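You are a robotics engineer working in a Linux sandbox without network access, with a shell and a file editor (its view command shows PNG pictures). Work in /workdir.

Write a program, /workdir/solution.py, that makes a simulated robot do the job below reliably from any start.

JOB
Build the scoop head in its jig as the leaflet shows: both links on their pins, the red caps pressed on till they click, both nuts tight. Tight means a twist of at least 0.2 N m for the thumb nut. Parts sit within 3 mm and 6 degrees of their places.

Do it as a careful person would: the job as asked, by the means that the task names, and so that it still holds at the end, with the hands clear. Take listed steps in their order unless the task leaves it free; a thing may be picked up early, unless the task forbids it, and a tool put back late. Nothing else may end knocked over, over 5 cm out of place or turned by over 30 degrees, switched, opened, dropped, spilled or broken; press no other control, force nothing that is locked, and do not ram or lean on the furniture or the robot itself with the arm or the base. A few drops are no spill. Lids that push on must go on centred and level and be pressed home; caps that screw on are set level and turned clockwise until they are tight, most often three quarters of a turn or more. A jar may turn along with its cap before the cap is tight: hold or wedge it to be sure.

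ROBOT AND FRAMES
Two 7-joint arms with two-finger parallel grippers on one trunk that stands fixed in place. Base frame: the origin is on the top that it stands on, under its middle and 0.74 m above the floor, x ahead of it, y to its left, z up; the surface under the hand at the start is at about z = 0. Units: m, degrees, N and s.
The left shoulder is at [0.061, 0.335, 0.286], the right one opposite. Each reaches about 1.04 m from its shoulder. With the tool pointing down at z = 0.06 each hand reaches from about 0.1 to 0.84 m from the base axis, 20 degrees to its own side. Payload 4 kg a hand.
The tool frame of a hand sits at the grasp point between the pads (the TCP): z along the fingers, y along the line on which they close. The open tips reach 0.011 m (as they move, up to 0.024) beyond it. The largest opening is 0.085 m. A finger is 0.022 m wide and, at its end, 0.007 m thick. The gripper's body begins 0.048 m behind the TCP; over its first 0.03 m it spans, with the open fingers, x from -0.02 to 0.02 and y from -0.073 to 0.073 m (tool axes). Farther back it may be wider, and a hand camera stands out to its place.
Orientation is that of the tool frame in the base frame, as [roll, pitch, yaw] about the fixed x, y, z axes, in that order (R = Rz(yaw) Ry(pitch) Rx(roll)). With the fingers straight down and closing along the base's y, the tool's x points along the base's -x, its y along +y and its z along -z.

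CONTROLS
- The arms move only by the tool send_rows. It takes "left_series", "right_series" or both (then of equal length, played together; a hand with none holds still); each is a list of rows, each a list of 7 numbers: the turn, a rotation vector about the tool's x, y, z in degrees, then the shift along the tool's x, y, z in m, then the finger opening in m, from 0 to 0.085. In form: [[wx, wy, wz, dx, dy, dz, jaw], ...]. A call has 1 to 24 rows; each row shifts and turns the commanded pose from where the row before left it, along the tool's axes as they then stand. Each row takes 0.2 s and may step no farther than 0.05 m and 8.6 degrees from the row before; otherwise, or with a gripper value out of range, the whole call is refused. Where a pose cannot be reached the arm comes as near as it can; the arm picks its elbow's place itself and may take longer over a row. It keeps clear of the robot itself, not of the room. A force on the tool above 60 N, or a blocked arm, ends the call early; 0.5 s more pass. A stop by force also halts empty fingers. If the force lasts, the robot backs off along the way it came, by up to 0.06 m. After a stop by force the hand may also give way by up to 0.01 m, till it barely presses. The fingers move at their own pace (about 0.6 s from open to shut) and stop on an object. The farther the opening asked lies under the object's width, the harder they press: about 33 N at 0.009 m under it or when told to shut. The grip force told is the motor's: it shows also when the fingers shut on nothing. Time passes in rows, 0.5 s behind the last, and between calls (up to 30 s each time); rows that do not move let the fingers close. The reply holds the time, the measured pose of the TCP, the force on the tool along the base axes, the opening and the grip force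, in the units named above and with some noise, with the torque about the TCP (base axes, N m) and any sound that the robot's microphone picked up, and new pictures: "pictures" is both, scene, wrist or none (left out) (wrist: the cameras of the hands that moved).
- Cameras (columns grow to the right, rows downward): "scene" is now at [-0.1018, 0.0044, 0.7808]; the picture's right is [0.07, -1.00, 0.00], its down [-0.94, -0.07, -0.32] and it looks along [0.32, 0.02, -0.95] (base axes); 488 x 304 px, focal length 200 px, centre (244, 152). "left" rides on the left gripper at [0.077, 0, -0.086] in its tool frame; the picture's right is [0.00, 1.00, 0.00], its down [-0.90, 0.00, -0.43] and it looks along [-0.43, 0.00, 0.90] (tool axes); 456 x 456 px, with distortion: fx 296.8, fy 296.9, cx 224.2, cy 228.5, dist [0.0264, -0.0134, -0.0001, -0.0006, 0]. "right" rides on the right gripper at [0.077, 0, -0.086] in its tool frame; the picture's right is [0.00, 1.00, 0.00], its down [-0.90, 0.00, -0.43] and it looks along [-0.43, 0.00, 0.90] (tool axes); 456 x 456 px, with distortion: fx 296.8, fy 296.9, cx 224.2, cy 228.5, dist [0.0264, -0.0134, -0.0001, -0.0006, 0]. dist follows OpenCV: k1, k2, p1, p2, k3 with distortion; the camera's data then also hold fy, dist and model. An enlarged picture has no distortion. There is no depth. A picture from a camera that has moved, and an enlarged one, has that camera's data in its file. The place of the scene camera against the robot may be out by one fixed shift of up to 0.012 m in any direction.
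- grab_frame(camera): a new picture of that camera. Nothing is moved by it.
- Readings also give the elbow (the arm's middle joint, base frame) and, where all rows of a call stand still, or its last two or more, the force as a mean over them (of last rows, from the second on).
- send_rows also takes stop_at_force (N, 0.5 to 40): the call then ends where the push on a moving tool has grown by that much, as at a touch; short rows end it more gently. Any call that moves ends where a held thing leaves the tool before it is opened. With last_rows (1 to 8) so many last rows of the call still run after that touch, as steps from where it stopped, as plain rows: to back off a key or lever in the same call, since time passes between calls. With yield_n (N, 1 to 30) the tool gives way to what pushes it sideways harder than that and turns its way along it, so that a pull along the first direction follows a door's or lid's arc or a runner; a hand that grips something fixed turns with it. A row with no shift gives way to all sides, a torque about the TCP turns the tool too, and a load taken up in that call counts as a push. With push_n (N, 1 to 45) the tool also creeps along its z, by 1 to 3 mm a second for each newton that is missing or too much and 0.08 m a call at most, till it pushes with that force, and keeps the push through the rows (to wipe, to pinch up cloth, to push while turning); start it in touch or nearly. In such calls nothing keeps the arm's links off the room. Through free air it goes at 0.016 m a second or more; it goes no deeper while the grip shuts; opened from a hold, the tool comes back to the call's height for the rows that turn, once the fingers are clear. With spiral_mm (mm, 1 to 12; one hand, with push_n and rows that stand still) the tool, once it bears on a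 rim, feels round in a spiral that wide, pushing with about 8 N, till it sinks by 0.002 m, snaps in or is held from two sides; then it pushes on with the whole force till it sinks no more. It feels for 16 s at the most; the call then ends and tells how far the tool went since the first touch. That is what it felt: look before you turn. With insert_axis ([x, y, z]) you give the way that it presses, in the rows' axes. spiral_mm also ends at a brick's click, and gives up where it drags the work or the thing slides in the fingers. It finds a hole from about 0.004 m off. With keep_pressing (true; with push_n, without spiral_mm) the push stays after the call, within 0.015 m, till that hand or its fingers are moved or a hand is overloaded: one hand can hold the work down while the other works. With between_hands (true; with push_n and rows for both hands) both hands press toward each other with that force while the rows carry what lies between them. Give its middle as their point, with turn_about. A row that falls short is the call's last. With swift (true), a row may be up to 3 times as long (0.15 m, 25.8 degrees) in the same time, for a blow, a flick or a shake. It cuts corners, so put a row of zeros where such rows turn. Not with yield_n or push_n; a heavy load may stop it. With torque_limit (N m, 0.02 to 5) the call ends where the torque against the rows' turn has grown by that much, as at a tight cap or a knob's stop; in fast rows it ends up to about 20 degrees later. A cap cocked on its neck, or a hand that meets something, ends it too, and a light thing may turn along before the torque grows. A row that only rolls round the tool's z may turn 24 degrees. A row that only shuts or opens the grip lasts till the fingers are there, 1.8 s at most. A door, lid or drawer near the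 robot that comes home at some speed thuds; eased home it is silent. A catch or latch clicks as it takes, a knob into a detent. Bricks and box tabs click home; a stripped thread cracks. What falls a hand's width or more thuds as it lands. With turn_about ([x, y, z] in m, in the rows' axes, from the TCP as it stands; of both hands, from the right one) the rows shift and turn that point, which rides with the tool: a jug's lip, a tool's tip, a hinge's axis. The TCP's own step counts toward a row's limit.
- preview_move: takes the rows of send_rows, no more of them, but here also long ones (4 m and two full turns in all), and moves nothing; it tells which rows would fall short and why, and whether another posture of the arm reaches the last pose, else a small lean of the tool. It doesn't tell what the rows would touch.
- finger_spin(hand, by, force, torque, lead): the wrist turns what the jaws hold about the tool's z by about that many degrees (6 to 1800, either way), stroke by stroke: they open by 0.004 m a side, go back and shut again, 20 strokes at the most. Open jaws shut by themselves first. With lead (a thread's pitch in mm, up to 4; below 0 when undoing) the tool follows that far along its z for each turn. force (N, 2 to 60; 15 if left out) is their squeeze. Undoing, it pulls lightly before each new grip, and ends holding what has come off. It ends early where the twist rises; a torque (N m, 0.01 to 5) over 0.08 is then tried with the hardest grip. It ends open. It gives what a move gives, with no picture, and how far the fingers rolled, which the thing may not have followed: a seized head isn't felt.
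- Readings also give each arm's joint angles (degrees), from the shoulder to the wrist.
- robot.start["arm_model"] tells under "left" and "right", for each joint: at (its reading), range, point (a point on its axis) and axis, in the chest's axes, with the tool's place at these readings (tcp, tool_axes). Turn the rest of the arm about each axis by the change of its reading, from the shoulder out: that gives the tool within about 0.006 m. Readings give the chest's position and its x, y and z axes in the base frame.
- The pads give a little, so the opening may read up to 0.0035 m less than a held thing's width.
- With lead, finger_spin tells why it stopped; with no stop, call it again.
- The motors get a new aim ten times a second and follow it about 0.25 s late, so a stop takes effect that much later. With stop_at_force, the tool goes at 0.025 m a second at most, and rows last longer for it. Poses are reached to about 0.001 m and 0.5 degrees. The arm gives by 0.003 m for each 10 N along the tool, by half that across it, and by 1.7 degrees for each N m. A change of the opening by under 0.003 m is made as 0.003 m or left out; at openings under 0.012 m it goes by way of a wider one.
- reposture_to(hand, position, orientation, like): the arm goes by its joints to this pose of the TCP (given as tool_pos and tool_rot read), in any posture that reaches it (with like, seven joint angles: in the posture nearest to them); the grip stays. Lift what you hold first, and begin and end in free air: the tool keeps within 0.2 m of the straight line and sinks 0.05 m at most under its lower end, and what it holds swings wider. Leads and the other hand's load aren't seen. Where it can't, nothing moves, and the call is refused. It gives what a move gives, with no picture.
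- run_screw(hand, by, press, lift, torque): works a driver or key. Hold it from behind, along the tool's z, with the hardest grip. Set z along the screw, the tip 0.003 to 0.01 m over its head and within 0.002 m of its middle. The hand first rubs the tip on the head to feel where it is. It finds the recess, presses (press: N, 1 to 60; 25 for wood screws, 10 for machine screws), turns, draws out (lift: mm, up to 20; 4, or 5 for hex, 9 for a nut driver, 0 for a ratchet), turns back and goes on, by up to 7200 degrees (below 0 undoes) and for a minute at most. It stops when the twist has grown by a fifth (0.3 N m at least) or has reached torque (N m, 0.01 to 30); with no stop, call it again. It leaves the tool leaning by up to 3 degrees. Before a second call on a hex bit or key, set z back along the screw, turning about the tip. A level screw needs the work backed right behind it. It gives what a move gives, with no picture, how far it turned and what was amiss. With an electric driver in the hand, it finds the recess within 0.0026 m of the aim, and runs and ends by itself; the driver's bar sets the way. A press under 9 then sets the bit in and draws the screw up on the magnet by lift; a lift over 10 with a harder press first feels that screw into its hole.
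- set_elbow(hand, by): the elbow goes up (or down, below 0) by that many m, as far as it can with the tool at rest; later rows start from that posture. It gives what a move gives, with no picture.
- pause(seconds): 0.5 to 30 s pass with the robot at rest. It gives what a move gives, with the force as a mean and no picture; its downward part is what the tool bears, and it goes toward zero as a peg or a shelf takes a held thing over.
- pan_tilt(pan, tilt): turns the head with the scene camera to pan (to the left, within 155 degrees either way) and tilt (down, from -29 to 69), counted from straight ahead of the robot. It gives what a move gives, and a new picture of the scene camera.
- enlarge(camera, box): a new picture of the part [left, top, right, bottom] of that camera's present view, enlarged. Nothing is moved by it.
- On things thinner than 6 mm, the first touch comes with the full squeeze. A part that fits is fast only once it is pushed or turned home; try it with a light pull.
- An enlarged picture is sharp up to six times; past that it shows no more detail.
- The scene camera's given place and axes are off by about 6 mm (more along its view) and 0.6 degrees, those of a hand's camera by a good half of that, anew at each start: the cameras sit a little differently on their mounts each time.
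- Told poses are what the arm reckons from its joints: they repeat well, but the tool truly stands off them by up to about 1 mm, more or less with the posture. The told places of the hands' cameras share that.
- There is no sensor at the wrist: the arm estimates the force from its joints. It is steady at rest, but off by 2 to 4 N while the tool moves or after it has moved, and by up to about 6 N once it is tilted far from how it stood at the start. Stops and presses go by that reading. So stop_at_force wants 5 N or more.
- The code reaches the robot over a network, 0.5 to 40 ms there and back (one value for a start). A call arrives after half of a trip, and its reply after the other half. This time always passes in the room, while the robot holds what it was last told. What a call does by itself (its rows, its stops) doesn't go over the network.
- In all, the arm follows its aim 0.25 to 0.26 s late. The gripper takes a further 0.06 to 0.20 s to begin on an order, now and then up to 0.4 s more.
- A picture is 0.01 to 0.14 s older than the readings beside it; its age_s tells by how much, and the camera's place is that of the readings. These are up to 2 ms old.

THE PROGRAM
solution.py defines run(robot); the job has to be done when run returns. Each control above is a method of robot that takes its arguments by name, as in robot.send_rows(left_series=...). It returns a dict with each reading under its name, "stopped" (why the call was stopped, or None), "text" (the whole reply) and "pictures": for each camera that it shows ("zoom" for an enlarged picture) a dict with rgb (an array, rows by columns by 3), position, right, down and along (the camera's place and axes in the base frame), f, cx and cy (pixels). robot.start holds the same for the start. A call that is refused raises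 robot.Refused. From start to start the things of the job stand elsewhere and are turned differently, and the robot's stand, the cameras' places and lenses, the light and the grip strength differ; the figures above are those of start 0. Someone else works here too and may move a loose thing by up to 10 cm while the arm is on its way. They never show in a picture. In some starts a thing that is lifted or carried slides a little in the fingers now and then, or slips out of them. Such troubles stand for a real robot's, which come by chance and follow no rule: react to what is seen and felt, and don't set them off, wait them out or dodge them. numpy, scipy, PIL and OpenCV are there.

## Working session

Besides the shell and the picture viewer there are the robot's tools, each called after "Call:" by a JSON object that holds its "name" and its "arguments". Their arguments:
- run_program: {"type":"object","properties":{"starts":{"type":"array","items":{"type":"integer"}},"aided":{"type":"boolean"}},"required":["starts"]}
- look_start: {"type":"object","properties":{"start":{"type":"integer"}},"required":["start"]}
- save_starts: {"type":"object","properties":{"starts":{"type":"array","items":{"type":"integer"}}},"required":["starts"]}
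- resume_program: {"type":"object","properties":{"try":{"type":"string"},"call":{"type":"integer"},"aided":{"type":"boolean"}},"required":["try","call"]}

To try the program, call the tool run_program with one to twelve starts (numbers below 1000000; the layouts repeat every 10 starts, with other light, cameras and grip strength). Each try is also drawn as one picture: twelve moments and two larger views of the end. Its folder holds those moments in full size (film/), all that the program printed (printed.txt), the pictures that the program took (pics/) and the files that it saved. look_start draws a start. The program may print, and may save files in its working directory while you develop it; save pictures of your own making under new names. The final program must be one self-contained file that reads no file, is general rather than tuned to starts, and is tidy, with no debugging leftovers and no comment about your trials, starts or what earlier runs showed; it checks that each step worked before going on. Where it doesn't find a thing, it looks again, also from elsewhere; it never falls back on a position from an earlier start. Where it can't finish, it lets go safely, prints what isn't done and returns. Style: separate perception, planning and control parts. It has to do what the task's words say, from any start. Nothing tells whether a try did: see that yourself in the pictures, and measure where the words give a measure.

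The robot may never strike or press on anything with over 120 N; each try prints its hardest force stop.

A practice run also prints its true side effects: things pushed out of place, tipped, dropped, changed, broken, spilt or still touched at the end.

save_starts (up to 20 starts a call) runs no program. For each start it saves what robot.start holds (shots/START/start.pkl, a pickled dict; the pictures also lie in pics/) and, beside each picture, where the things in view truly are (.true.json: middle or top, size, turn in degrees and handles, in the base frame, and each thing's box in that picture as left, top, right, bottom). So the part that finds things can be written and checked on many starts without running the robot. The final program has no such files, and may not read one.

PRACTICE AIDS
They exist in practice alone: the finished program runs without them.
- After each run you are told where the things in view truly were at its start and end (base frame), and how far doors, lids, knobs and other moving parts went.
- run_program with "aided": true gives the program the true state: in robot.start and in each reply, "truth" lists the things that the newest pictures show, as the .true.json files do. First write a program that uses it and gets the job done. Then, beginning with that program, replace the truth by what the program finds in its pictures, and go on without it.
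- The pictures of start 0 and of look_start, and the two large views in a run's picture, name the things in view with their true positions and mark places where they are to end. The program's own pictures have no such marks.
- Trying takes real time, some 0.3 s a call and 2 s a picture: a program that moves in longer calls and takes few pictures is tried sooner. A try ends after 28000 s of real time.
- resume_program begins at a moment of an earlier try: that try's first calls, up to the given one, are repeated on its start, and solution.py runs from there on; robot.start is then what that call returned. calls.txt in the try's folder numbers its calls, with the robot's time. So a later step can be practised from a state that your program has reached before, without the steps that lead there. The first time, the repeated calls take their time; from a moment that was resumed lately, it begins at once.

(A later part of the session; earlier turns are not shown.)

```bash
cd /workdir; wc -l src/*.py; cat src/70_job.py
```

```text
   194 src/10_geometry.py
   427 src/20_models.py
   765 src/30_perception.py
    85 src/40_kinematics.py
   528 src/50_planning.py
   261 src/60_control.py
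   586 src/70_job.py
  2846 total
# =============================================================================
# The job
# =============================================================================

@dataclass
class Step:
    """One part of the leaflet's order. Poses and heights are in the jig's frame."""
    name: str
    shape: Shape
    seat: object                # gives the part's pose from the parts fitted so far
    entry: float                # the top of what it goes over
    finish: object              # what brings it home and lets go, once it is over its pins
    short: tuple = (0, 0, 0)    # where it is lowered to, counted from its seat
    rests: bool = True          # whether it bears on something there


TIGHT, TIGHTENING = 0.3, 0.4    # N m, with a margin for the wrist's reckoning
FEELING_PATH = np.r_[[(0, 1.3), (0, 0), (0, -1.4), (1.3, 0), (-1.3, 0)], circle(0, 0, 2.5, 6)[:, ::-1],
                     circle(0, 0, 3.6, 8)[:, ::-1]]


def jaw_pin(fitted, side):
    return carry(fitted[JAWS[side].name].pose, (JAW_PIN[0], side * JAW_PIN[1], 0))[:2]


def link_seat(fitted, side):
    """Between the slider's pin and the jaw's; it meets the jaw's first, and so stays within that one's play."""
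    front, back = jaw_pin(fitted, side), carry(fitted["slider"].pose, (0, side * SLIDER_PIN_Y, 0))[:2]
    along = (front - back) / math.dist(front, back)
    half = np.clip(math.dist(front, back), LINK_SPAN - 1.2, LINK_SPAN + 1.2) / 2
    return flat(*front - along * half, LINK_LEVEL, math.degrees(math.atan2(along[1], along[0])))


def leaflet_steps():
    sides, studs = {"left": 1, "right": -1}.items(), dict(zip(("front", "back"), STUD_XS)).items()
    pin_top = PLATE_TOP + JAW_PIN_TOP
    return [
        Step("left jaw", JAWS[1], lambda _: flat(0, PIVOT_Y, PLATE_TOP, 0.6), PIVOT_TOP, Job.let_go),
        Step("right jaw", JAWS[-1], lambda _: flat(0, -PIVOT_Y, PLATE_TOP, -0.6), PIVOT_TOP, Job.press_down,
             (0, 0, 7.5), rests=False),
        *(Step(f"{name} bush", BUSH, lambda _, x=x: shift(x, 0, BLOCK_TOP), STUD_TOP, Job.let_go)
          for name, x in studs),
        Step("slider", SLIDER, lambda _: shift(SLIDER_X, 0, BLOCK_TOP), STUD_TOP, Job.push_forward, (-4, 0, 0)),
        *(Step(f"{name} link", LINK, lambda fitted, s=side: link_seat(fitted, s), pin_top, Job.let_go)
          for name, side in sides),
        *(Step(f"{name} cap", CAP, lambda fitted, s=side: shift(*jaw_pin(fitted, s), CAP_LEVEL), pin_top,
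               Job.snap_on, (0, 0, 1)) for name, side in sides),
        Step("cover", COVER, lambda _: shift(z=COVER_LEVEL), STUD_TOP, Job.let_go),
        *(Step(f"{name} nut", NUT, lambda _, x=x: shift(x, 0, NUT_LEVEL), STUD_TOP, Job.screw_down, (0, 0, 5.2))
          for name, x in studs)]


class Worker:
    """Moves the hands about the table, looks for things and carries them."""

    def __init__(self, robot):
        self.rig = Rig(robot)
        view = self.rig.overview()
        self.scene = Scene(view)
        self.scene.update(view)
        self.margin = WIDE_MARGIN

    # ---- getting about ----

    def room(self, hand, leave_out=(), as_if_alone=False):
        other = self.rig.other(hand)
        return Room(hand.model, self.scene, other.model.column if as_if_alone else other.body, self.margin, leave_out)

    def route(self, hand, goal, as_if_alone=False, thorough=True):
        room = self.room(hand, as_if_alone=as_if_alone)
        return find_route(room, hand.tool, goal, hand.envelope, bool(hand.held), thorough)

    def go_over(self, hand, pose, also=np.empty((0, 4))):
        """Takes a hand through the air to a pose, or as near above it as is safe.

        The other arm makes way if it has to, also for the way down and for a line of sight, given as balls.
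        """
        other, goal = self.rig.other(hand), lifted(pose, hand.envelope)
        if hand.model.posture(pose) is None or hand.model.posture(goal) is None:
            raise Trouble(f"the {hand.name} arm does not reach that far")
        outline = bulk(hand.envelope)
        needed = np.r_[hand.model.body(pose, outline), hand.model.body(goal, outline), also]
        in_the_way = ball_gap(needed, other.body[len(other.model.column):]) < 10
        hand.tidy_posture(self.room(hand))
        route = None if in_the_way else self.route(hand, goal, thorough=False)
        if route is None and (route := self.route(hand, goal, as_if_alone=True)) is not None:
            sweep = np.concatenate([needed] + [hand.model.body(stop, outline) for leg in route for stop in leg[::-2]])
            if not self.make_way(other, sweep):
                route = self.route(hand, goal) if not in_the_way or self.make_way(other, needed) else None
        if route is None:
            raise Trouble(f"no way was found for the {hand.name} arm")
        hand.fly(route, self.room(hand))

    def make_way(self, hand, sweep):
        """Takes an arm out of the way of some balls. Returns whether it could."""
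        hand.tidy_posture(self.room(hand))
        poses = waiting_poses(self.room(hand), hand.tool, hand.envelope, sweep,
                              (self.scene.jig or self.scene.table).pose)
        for thorough, pose in itertools.product((False, True), poses[:5]):
            route = self.route(hand, pose, thorough=thorough)
            if route is not None:
                hand.fly(route, self.room(hand))
                hand.waiting = True
                return True
        return False

    # ---- looking ----

    def look(self, hand, thing, attitude, distance=225.0, screens=Solids(), earlier=()):
        """A wide view of a thing from about that attitude, past some screens and unlike the earlier views."""
        points = carry(thing.pose, thing.shape.marks[::5])
        candidates = look_attitudes(attitude, points, screens, [thing.centre - view.eye for view in earlier])
        for as_if_alone, choice in ((False, candidates[:10]), (True, candidates), (False, candidates[10:])):
            room = self.room(hand, as_if_alone=as_if_alone)
            for pose in itertools.islice(viewpoints(room, hand.mount, hand.outline, points, distance, choice), 3):
                with suppress(Trouble):
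                    self.go_over(hand, pose, beads((pose @ hand.mount)[:3, 3], thing.centre, 20))
                    return hand.picture()
        raise Trouble(f"the {hand.name} hand found no place from which to see the {thing.shape.name}")

    def calibrate(self, hand):
        """Learns how the hand's camera sits, from several views of the jig."""
        if hand.calibrated:
            return
        scene, sightings = self.scene, []
        points = carry(scene.jig.pose, at_height(rectangle(-130, 70, -40, 40), 20))
        poses = list(viewpoints(self.room(hand, as_if_alone=True), hand.mount, hand_balls(WIDEST_OPENING), points, 270,
                                attitudes(30, (0, 20, 35)), 10))
        hand.opening = WIDEST_OPENING
        for pose in sorted(spread_out(poses, 4), key=lambda pose: hand.model.to_polar(pose)[5]):
            with suppress(Trouble):
                self.go_over(hand, pose, beads((pose @ hand.mount)[:3, 3], scene.jig.centre, 40))
                fit = scene.sight_jig(hand.picture(), [fit.pose for _, fit in sightings[-1:]])
                if fit.support > 0.6:
                    sightings.append((hand.tool.copy(), fit))
        result = calibrate(hand.mount, sightings) if len(sightings) > 1 else None
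        if result is None:
            scene.jig = scene.jig if sightings else None
            raise Trouble(f"the {hand.name} camera did not find the jig")
        before = scene.jig.centre
        hand.mount, scene.jig.pose = result
        hand.calibrated = True
        if not self.rig.head_offset.any():
            self.rig.head_offset = (scene.jig.centre - before) * (1, 1, 0)
            scene.correct(self.rig.head_offset)

    def examine(self, hand, part):
        """Finds out from three sides whether this is a part, and how it lies. Returns the views."""
        scene, views, guess = self.scene, [], part.pose
        for _ in range(5):
            scene.update(self.look(hand, part, hand.tool, screens=solids_of(scene.assembly()), earlier=views))
            views = views[-2:] + [hand.picture(part.centre, part.shape.radius + 25)]
            support = scene.measure_fallen(views, part, guess)
            if support < 0.45:
                break
            if len(views) == 3 and support > 0.7:
                scene.confirm(part)
                return views
        scene.dismiss(part)
        raise Trouble(f"the {part.shape.name} is not where it seemed to be")

    def survey(self, view, shape):
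        """Takes in a view. If a part of this kind is astray, examines whatever may be it."""
        scene = self.scene
        scene.update(view)
        if shape not in scene.astray:
            return
        for part in [part for part in scene.of_kind(shape) if not part.sure] + scene.suspects(view, shape):
            for hand in sorted(self.rig.hands, key=lambda hand: math.dist(hand.model.shoulder, part.centre)):
                if not scene.knows(shape) and not scene.settled(part):
                    with suppress(Trouble):
                        self.calibrate(hand)
                        self.examine(hand, part)
            if not part.sure and not scene.knows(shape) and not scene.settled(part):
                scene.dismiss(part)

    def look_over(self, shape):
        """Looks at the parts of the table that do not count as seen, until this kind is found."""
        scene = self.scene
        bare_ground = scene.backdrop() + scene.assembly()[:shape not in scene.astray]
        scene.seen |= solids_of(bare_ground).distance(scene.cells + (0, 0, 5)) < 10
        while not scene.knows(shape) and not scene.seen.all():
            cells = np.flatnonzero(~scene.seen)
            spots = scene.spots()[cells]
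            options = [(hand, *search_view(self.room(hand, as_if_alone=True), hand.mount, hand.outline, spots))
                       for hand in self.rig.hands]
            hand, pose, seen = max(options, key=lambda option: option[2].sum())
            if seen.sum() < 3:
                break
            scene.seen[cells[seen]] = True
            with suppress(Trouble):
                self.go_over(hand, pose, beads((pose @ hand.mount)[:3, 3], spots[seen].mean(0), 50))
                self.survey(hand.picture(), shape)

    def search(self, shape):
        """Finds things of this kind: where none has looked yet, where the table is not bare, and at last anywhere."""
        scene = self.scene
        while self.rig.dropped:
            scene.lose(self.rig.dropped.pop())
        for attempt in range(4):
            if scene.knows(shape):
                break
            if attempt > 1:
                scene.decoys.clear()
                scene.astray |= {shape} - {JIG}
            if attempt or shape in scene.astray:
                self.survey(self.rig.overview(), shape)
            if attempt:
                scene.seen &= scene.bare & (attempt < 3)
            self.look_over(shape)
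        if not (scene.jig if shape is JIG else scene.of_kind(shape)):
            raise GiveUp(f"the {shape.name} is nowhere to be seen")

    def look_at_part(self, hand, plan):
        """Finds the plan's part again from close by. Returns it, and the views that show how it lies."""
        scene, part = self.scene, plan.part
        for _ in range(3):
            scene.update(self.look(hand, part, plan.grasp))
            before, part = part, scene.nearest(part.shape, part.centre, 150) or part
            if math.dist(part.centre, before.centre) < 50:
                break
        if part.sure or part.shape not in scene.astray:
            views = [hand.picture(part.centre, part.shape.radius + 14)]
            if scene.measure_loose(views, part, 0.85 if part.sure else 0.8):
                return part, views
        return part, self.examine(hand, part)

    def look_at_load(self, hand):
        """Measures how the part lies in the fingers. Returns the view, and whether it showed the part."""
        held = hand.held
        view = hand.picture(hand.load.centre, held.shape.radius + 14)
        fit = fit_held(view, held, hand.tool)
        shown = fit.support > 0.66
        if shown:
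            held.pose = inv(hand.tool) @ fit.pose
        return view, shown

    # ---- choosing ----

    def plans(self, parts, seat, favourite):
        """Hands with plans to get one of these parts to the seat, then to better places; the best first."""
        hands, shape = self.rig.hands, parts[0].shape
        hand_of = {hand.model: hand for hand in hands}

        def effort(plan):
            hand = hand_of[plan.arm]
            spins = [hand.model.to_polar(pose)[5] for pose in (hand.tool, plan.grasp, plan.delivery)]
            return (abs(np.diff(spins)).sum() / 20 + apart(plan.grasp, shift(*hand.model.shoulder)) / 60
                    + 8 * hand.waiting + 8 * (not hand.calibrated) - 30 * (hand is favourite) - plan.merit)

        rooms = {part: [self.room(hand, [part], True) for hand in hands] for part in parts}
        if seat is None:
            handy = [list(holds(shape, [shape.grip], [0]))] * len(hands)
        else:
            ways = [seatings(self.room(hand, parts, True), shape, self.scene.jig.pose @ seat) for hand in hands]
            handy = [sorted((hold for hold, _ in way), key=lambda hold: hold.cost) for way in ways]
            direct = [plan for part in parts for room, way in zip(rooms[part], ways)
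                      for plan in direct_plans(room, part, way)]
            for plan in sorted(direct, key=effort)[:4]:
                yield hand_of[plan.arm], plan
        for part in sorted(parts, key=lambda part: part.toppled):
            for plan in sorted(staging_plans(rooms[part], self.scene, part, handy), key=effort):
                yield hand_of[plan.arm], plan

    def choose(self, groups, seat, favourite=None):
        """The best plan that can be carried out for the first group of parts that has one.

        The margins are narrowed only if there is none. Parts that cannot be taken at all are sought afresh.
        """
        for parts, self.margin in itertools.product(filter(None, groups), (WIDE_MARGIN, NARROW_MARGIN)):
            for hand, plan in itertools.islice(self.plans(parts, seat, favourite), 16):
                if can_carry(self.room(hand, [plan.part], True), plan):
                    return hand, plan
        for part in itertools.chain(*groups):
            if part.sure:
                self.scene.dismiss(part)
            self.scene.astray.add(part.shape)
        raise Trouble(f"no way was found to take the {part.shape.name}")

    # ---- handling ----

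    def close_on(self, hand, plan, views):
        """From just above the part, looks at it once more, goes down and grips it."""
        scene, part, planned = self.scene, plan.part, plan.grasp
        view, least = hand.picture(part.centre, part.shape.radius + 12), 0.5 if part.sure else 0.6
        if not (scene.measure_loose([view], part, least) and scene.measure_loose([view] + views, part, least)
                and much_alike(plan.grasp, planned)):
            raise Trouble(f"the {part.shape.name} does not lie as it did")
        hand.align(plan.hover)
        if hand.lower(hand.tool[2, 3] - plan.grasp[2, 3], 8):
            raise Trouble(f"the fingers met something at the {part.shape.name}")
        hand.take(part.shape, plan.hold, plan.grasp)
        scene.loose.remove(part)

    def pick(self, hand, plan, views):
        grasp, hover, hand.opening = plan.grasp, plan.hover, plan.opening
        way_in = way_up(self.room(hand, [plan.part], True), hover, hand_balls(plan.opening))
        beside = way_in[0] if way_in else hover
        self.scene.misses.append(grasp)
        self.go_over(hand, beside, hand.model.body(grasp, bulk(hand.envelope)))
        hand.via([beside, hover], 20)
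        try:
            self.close_on(hand, plan, views)
        except Trouble:
            hand.via([hover, beside], 6)
            raise
        self.scene.misses.clear()
        hand.line(raised(hand.tool, 8), 4)
        hand.via(way_up(self.room(hand), hand.tool, hand.outline) or [], 15)
        hand.rise()
        hand.check_load()

    def hand_over(self, giver, plan):
        """Passes the held part to the other hand in the air, which can then put it down the right way up."""
        taker, shape = self.rig.other(giver), plan.part.shape
        self.go_over(giver, plan.delivery)
        self.look_at_load(giver)
        grasp, taker.opening = giver.load.pose @ plan.onward.pose, plan.onward.width + HANDOVER_PLAY
        route = self.route(taker, grasp @ STAND_OFF)
        if route is None:
            raise Trouble(f"the hands found no way to pass the {shape.name}")
        taker.fly(route, self.room(taker))
        giver.check_load()
        try:
            if taker.line(grasp, 10, stop_at_force=10)["stopped"]:
                raise Trouble(f"the fingers met something at the {shape.name}")
            taker.take(shape, plan.onward, grasp)
            giver.release(HANDOVER_PLAY)
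        finally:
            idle = giver if taker.held else taker
            idle.line(idle.tool @ STAND_OFF, 10)
        self.lay_aside(taker)
        if taker.held:
            raise Trouble(f"no place was found for the {shape.name}")

    def put_down(self, hand, pose):
        """Sets the held part on the table, after a look whether the place is still free."""
        held = hand.held
        self.go_over(hand, pose @ inv(held.pose))
        view = hand.picture()
        _, shown = self.look_at_load(hand)
        view.blank_out(hand.load, 4)
        self.scene.update(view)
        goal = pose @ inv(held.pose)
        if self.room(hand).low_clearance(goal, hand.outline) < 3:
            raise Trouble(f"the place for the {held.shape.name} is taken")
        hand.line(raised(goal, 25), 20)
        if hand.lower(17, 8):
            raise Trouble(f"the {held.shape.name} met something on its way down")
        hand.lower(11, 6, 1.5)
        if not shown:
            self.scene.astray.add(held.shape)
        sure = shown and (lean_of(pose) > 1 or held.shape in self.scene.astray)
        self.scene.loose.append(Thing(held.shape, pose, sure))
        hand.release(8 if shown else 26)
        hand.rise(gently=16)

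    def lay_aside(self, hand):
        """Puts the held part down at some free place."""
        room, load = self.room(hand, as_if_alone=True), hand.load
        goals = (goal for place in free_poses(self.scene, load, load.centre)
                 for ease, goal in placings(room, load.shape, place, hand.hold, 8, 4)[:1] if ease > 5)
        for goal in itertools.islice(goals, 0, 40, 8):
            with suppress(Trouble):
                self.put_down(hand, goal)
            if not hand.held:
                return
            hand.rise()

    def fetch(self, shape, seat):
        """Gets a part of this kind into a hand that can seat it. Returns the hand and its plan.

        A part that has fallen on the jig is taken first, and what lies on top of a part is moved before it.
        """
        scene = self.scene
        for _ in range(8):
            self.search(shape)
            parts = [part for part in scene.of_kind(shape) if not scene.riders(part)]
            parts, goal = (parts, seat) if parts else (scene.riders(scene.of_kind(shape)[0])[:1], None)
            hand, plan = self.choose([[part for part in parts if scene.on_jig(part) == fallen]
                                      for fallen in (True, False)], goal)
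            self.calibrate(hand)
            part, views = self.look_at_part(hand, plan)
            if scene.riders(part):
                continue
            taker, plan = self.choose([[part]], goal, hand)
            if taker is hand:
                self.pick(hand, plan, views)
                if plan.direct:
                    return hand, plan
                if plan.onward:
                    self.hand_over(hand, plan)
                else:
                    self.put_down(hand, plan.goal)
        raise Trouble(f"the {shape.name} could not be brought to the jig")


class Job(Worker):
    """The steps of the leaflet."""

    def __init__(self, robot):
        super().__init__(robot)
        self.last_hold = None       # the hand that put the last part in, and where it let go

    # ---- getting a part over its pins ----

    def landing(self, step, spin=0.0):
        """The pose in the jig that a part is lowered to; a round part may be turned as is handy."""
        return shift(*step.short) @ step.seat(self.scene.fitted) @ turn(2, 0 if step.shape.symmetry else spin)

    def aim(self, hand, step, spin):
        """Looks at the jig and the held part. Returns the tool's pose with the part lowered."""
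        scene, held = self.scene, hand.held
        landing = self.landing(step, spin)
        aside = shift(y=14 * np.sign(landing[1, 3]) * (step.shape is LINK))
        self.go_over(hand, scene.jig.pose @ landing @ aside @ inv(held.pose))
        wide = hand.picture()
        close, shown = self.look_at_load(hand)
        if not shown or abs(to_step(hand.hold.pose @ held.pose)[3:]).max() > 10:
            raise Trouble(f"the {held.shape.name} lies askew in the fingers")
        if not scene.measure_jig([wide, close], hand.load.solids):
            hand.calibrated = False
            raise Trouble("the jig is not where it was")
        if step.shape in (LINK, CAP):
            scene.measure_linkage([wide, close], hand.load.solids)
        return scene.jig.pose @ self.landing(step, spin) @ inv(held.pose)

    def slide_on(self, hand, step, goal):
        """Lowers the part over its pins, feeling for them where it catches. Returns whether it is down."""
        def height():
            return hand.tool[2, 3] - goal[2, 3]

        leeway = 2.0 if step.shape is COVER else 4.0    # the part may have tilted a little in the fingers
        hand.lower(height() + 3 * step.rests, 8, 3)
        for way in np.diff(FEELING_PATH, axis=0, prepend=0):
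            before = height()
            if before < leeway:
                break
            hand.feel(self.scene.jig.pose[:3, :2] @ way, 6)
            if 2 < height() < before - 1.5:
                hand.lower(height() + 3 * step.rests, 12, 3)
        hand.check_load()
        return height() < leeway

    def insert(self, hand, step, spin):
        for _ in range(3):
            goal = self.aim(hand, step, spin)
            hand.line(lifted(goal, hand.outline), 20)
            hand.align(raised(goal, step.entry - self.landing(step)[2, 3] + 3))
            if self.slide_on(hand, step, goal):
                return
            hand.rise(gently=6)
        raise Trouble(f"the {step.name} did not go on")

    # ---- bringing it home ----

    def press(self, hand, step, force):
        """Pushes on a part with the fingertips, one on each side of any pin. Returns its height above its seat."""
        opening = 0.0 if step.shape in (CAP, LINK) else 9.0
        hand.set_opening(opening)
        top = (self.scene.jig.pose @ step.seat(self.scene.fitted))[2, 3] + step.shape.grip.top + tip_reach(opening)
        hand.lower(hand.tool[2, 3] - top + 1 + force / 4, force, 3)
        return hand.tool[2, 3] - top

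    def let_go(self, hand, step):
        hand.release(6)

    def push_forward(self, hand, step):
        """Moves the slider along its slots until it stops against the bushes."""
        jig = self.scene.jig.pose
        hand.line(raised(hand.tool, 1))
        hand.line(jig @ shift(9) @ inv(jig) @ hand.tool, 1.5, stop_at_force=7)
        hand.release(6)

    def press_down(self, hand, step):
        """Lets go of a jaw that leaves the fingers no room, and pushes it the rest of the way."""
        hand.release(3)
        hand.line(raised(hand.tool, step.shape.grip.depth + 4), 5)
        self.press(hand, step, 10)

    def snap_on(self, hand, step):
        """Presses a cap until it is heard to click."""
        for _ in range(3):
            if not self.rig.heard_click():
                hand.lower(5, 12, 1.5)
        hand.release(6)

    def screw_down(self, hand, step):
        """Turns a nut down its stud until it is tight."""
        hand.line(raised(hand.tool, 1))
        if not any(hand.spin(TIGHTENING) >= TIGHT for _ in range(8)):
            raise GiveUp(f"the {step.name} did not get tight")

    def put_in(self, hand, step, spin):
        self.rig.sounds.clear()
        self.insert(hand, step, spin)
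        self.last_hold = hand, hand.tool.copy()
        step.finish(self, hand, step)
        self.scene.fitted[step.name] = Thing(step.shape, step.seat(self.scene.fitted))
        hand.rise(gently=16)

    # ---- checking it ----

    def seen_in_place(self, hand, step):
        scene = self.scene
        seat, attitude = step.seat(scene.fitted), hand.tool
        for side in (0, 50, -50):
            with suppress(Trouble):
                view = self.look(hand, Thing(step.shape, scene.jig.pose @ seat), turn(2, side) @ attitude, 170)
                scene.measure_jig([view])
                scene.measure_linkage([view])
                fit = scene.measure_fitted([view], step.name, firmness(1, 1, 1, 0.3, 0.3, 1))
                if fit.support > 0.55 and apart(fit.pose, seat) < 2.5 and abs(fit.pose[2, 3] - seat[2, 3]) < 2:
                    return True
        return False

    def check(self, step):
        """Makes sure by sight, or else by a push, that a part is home. If it is not, it counts as loose again."""
        scene, (hand, pose) = self.scene, self.last_hold
        if (step.shape is not CAP or self.rig.heard_click()) and self.seen_in_place(hand, step):
            return
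        self.go_over(hand, pose)
        height = self.press(hand, step, 30 if step.shape is CAP else 12)
        hand.rise(gently=8)
        if abs(height) > 2:
            part = scene.fitted.pop(step.name)
            stray = Thing(part.shape, raised(scene.jig.pose @ part.pose, max(height, 0)))
            scene.lose(stray)
            scene.loose.append(stray)
            raise Trouble(f"the {step.name} is not in its place")

    # ---- the whole job ----

    def do(self, step):
        self.search(JIG)
        if any(hand.held for hand in self.rig.hands):
            raise Trouble("a hand is not free")
        if step.name not in self.scene.fitted:
            hand, plan = self.fetch(step.shape, self.landing(step))
            self.put_in(hand, step, yaw_of(inv(self.scene.jig.pose) @ plan.goal))
        self.check(step)

    def recover(self):
        """Brings the hands up into free air, with nothing in them."""
        for hand in self.rig.hands:
            with suppress(Trouble):
                hand.rise(gently=8 * (lowest(hand.tool, hand.outline) < SAFE_LEVEL - 5))
                if hand.held:
                    self.lay_aside(hand)

    def stand_back(self):
        """Takes both arms away from the middle of the table, so that neither is in the other's way."""
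        for hand in self.rig.hands:
            with suppress(Trouble):
                self.make_way(hand, beads((100, 0, 300), (600, 0, 300), 120))

    def persist(self, step):
        """Tries a step until it has worked."""
        for attempt in range(10):
            try:
                self.margin = WIDE_MARGIN if attempt < 4 else NARROW_MARGIN
                return self.do(step)
            except Trouble as trouble:
                print(f"{step.name}: {trouble}")
                self.recover()
                if attempt % 3 == 2:
                    self.stand_back()
        raise GiveUp(f"the {step.name} could not be put in")

    def run(self):
        steps = leaflet_steps()
        try:
            while steps:
                self.persist(steps[0])
                steps.pop(0)
            print("The scoop head is built.")
        except Exception as reason:
            print(f"Stopped: {reason}. Not done: {', '.join(step.name for step in steps)}.")
            self.recover()
        for hand in self.rig.hands:
            with suppress(Trouble):
                hand.rise(180)


def run(robot):
    Job(robot).run()
```

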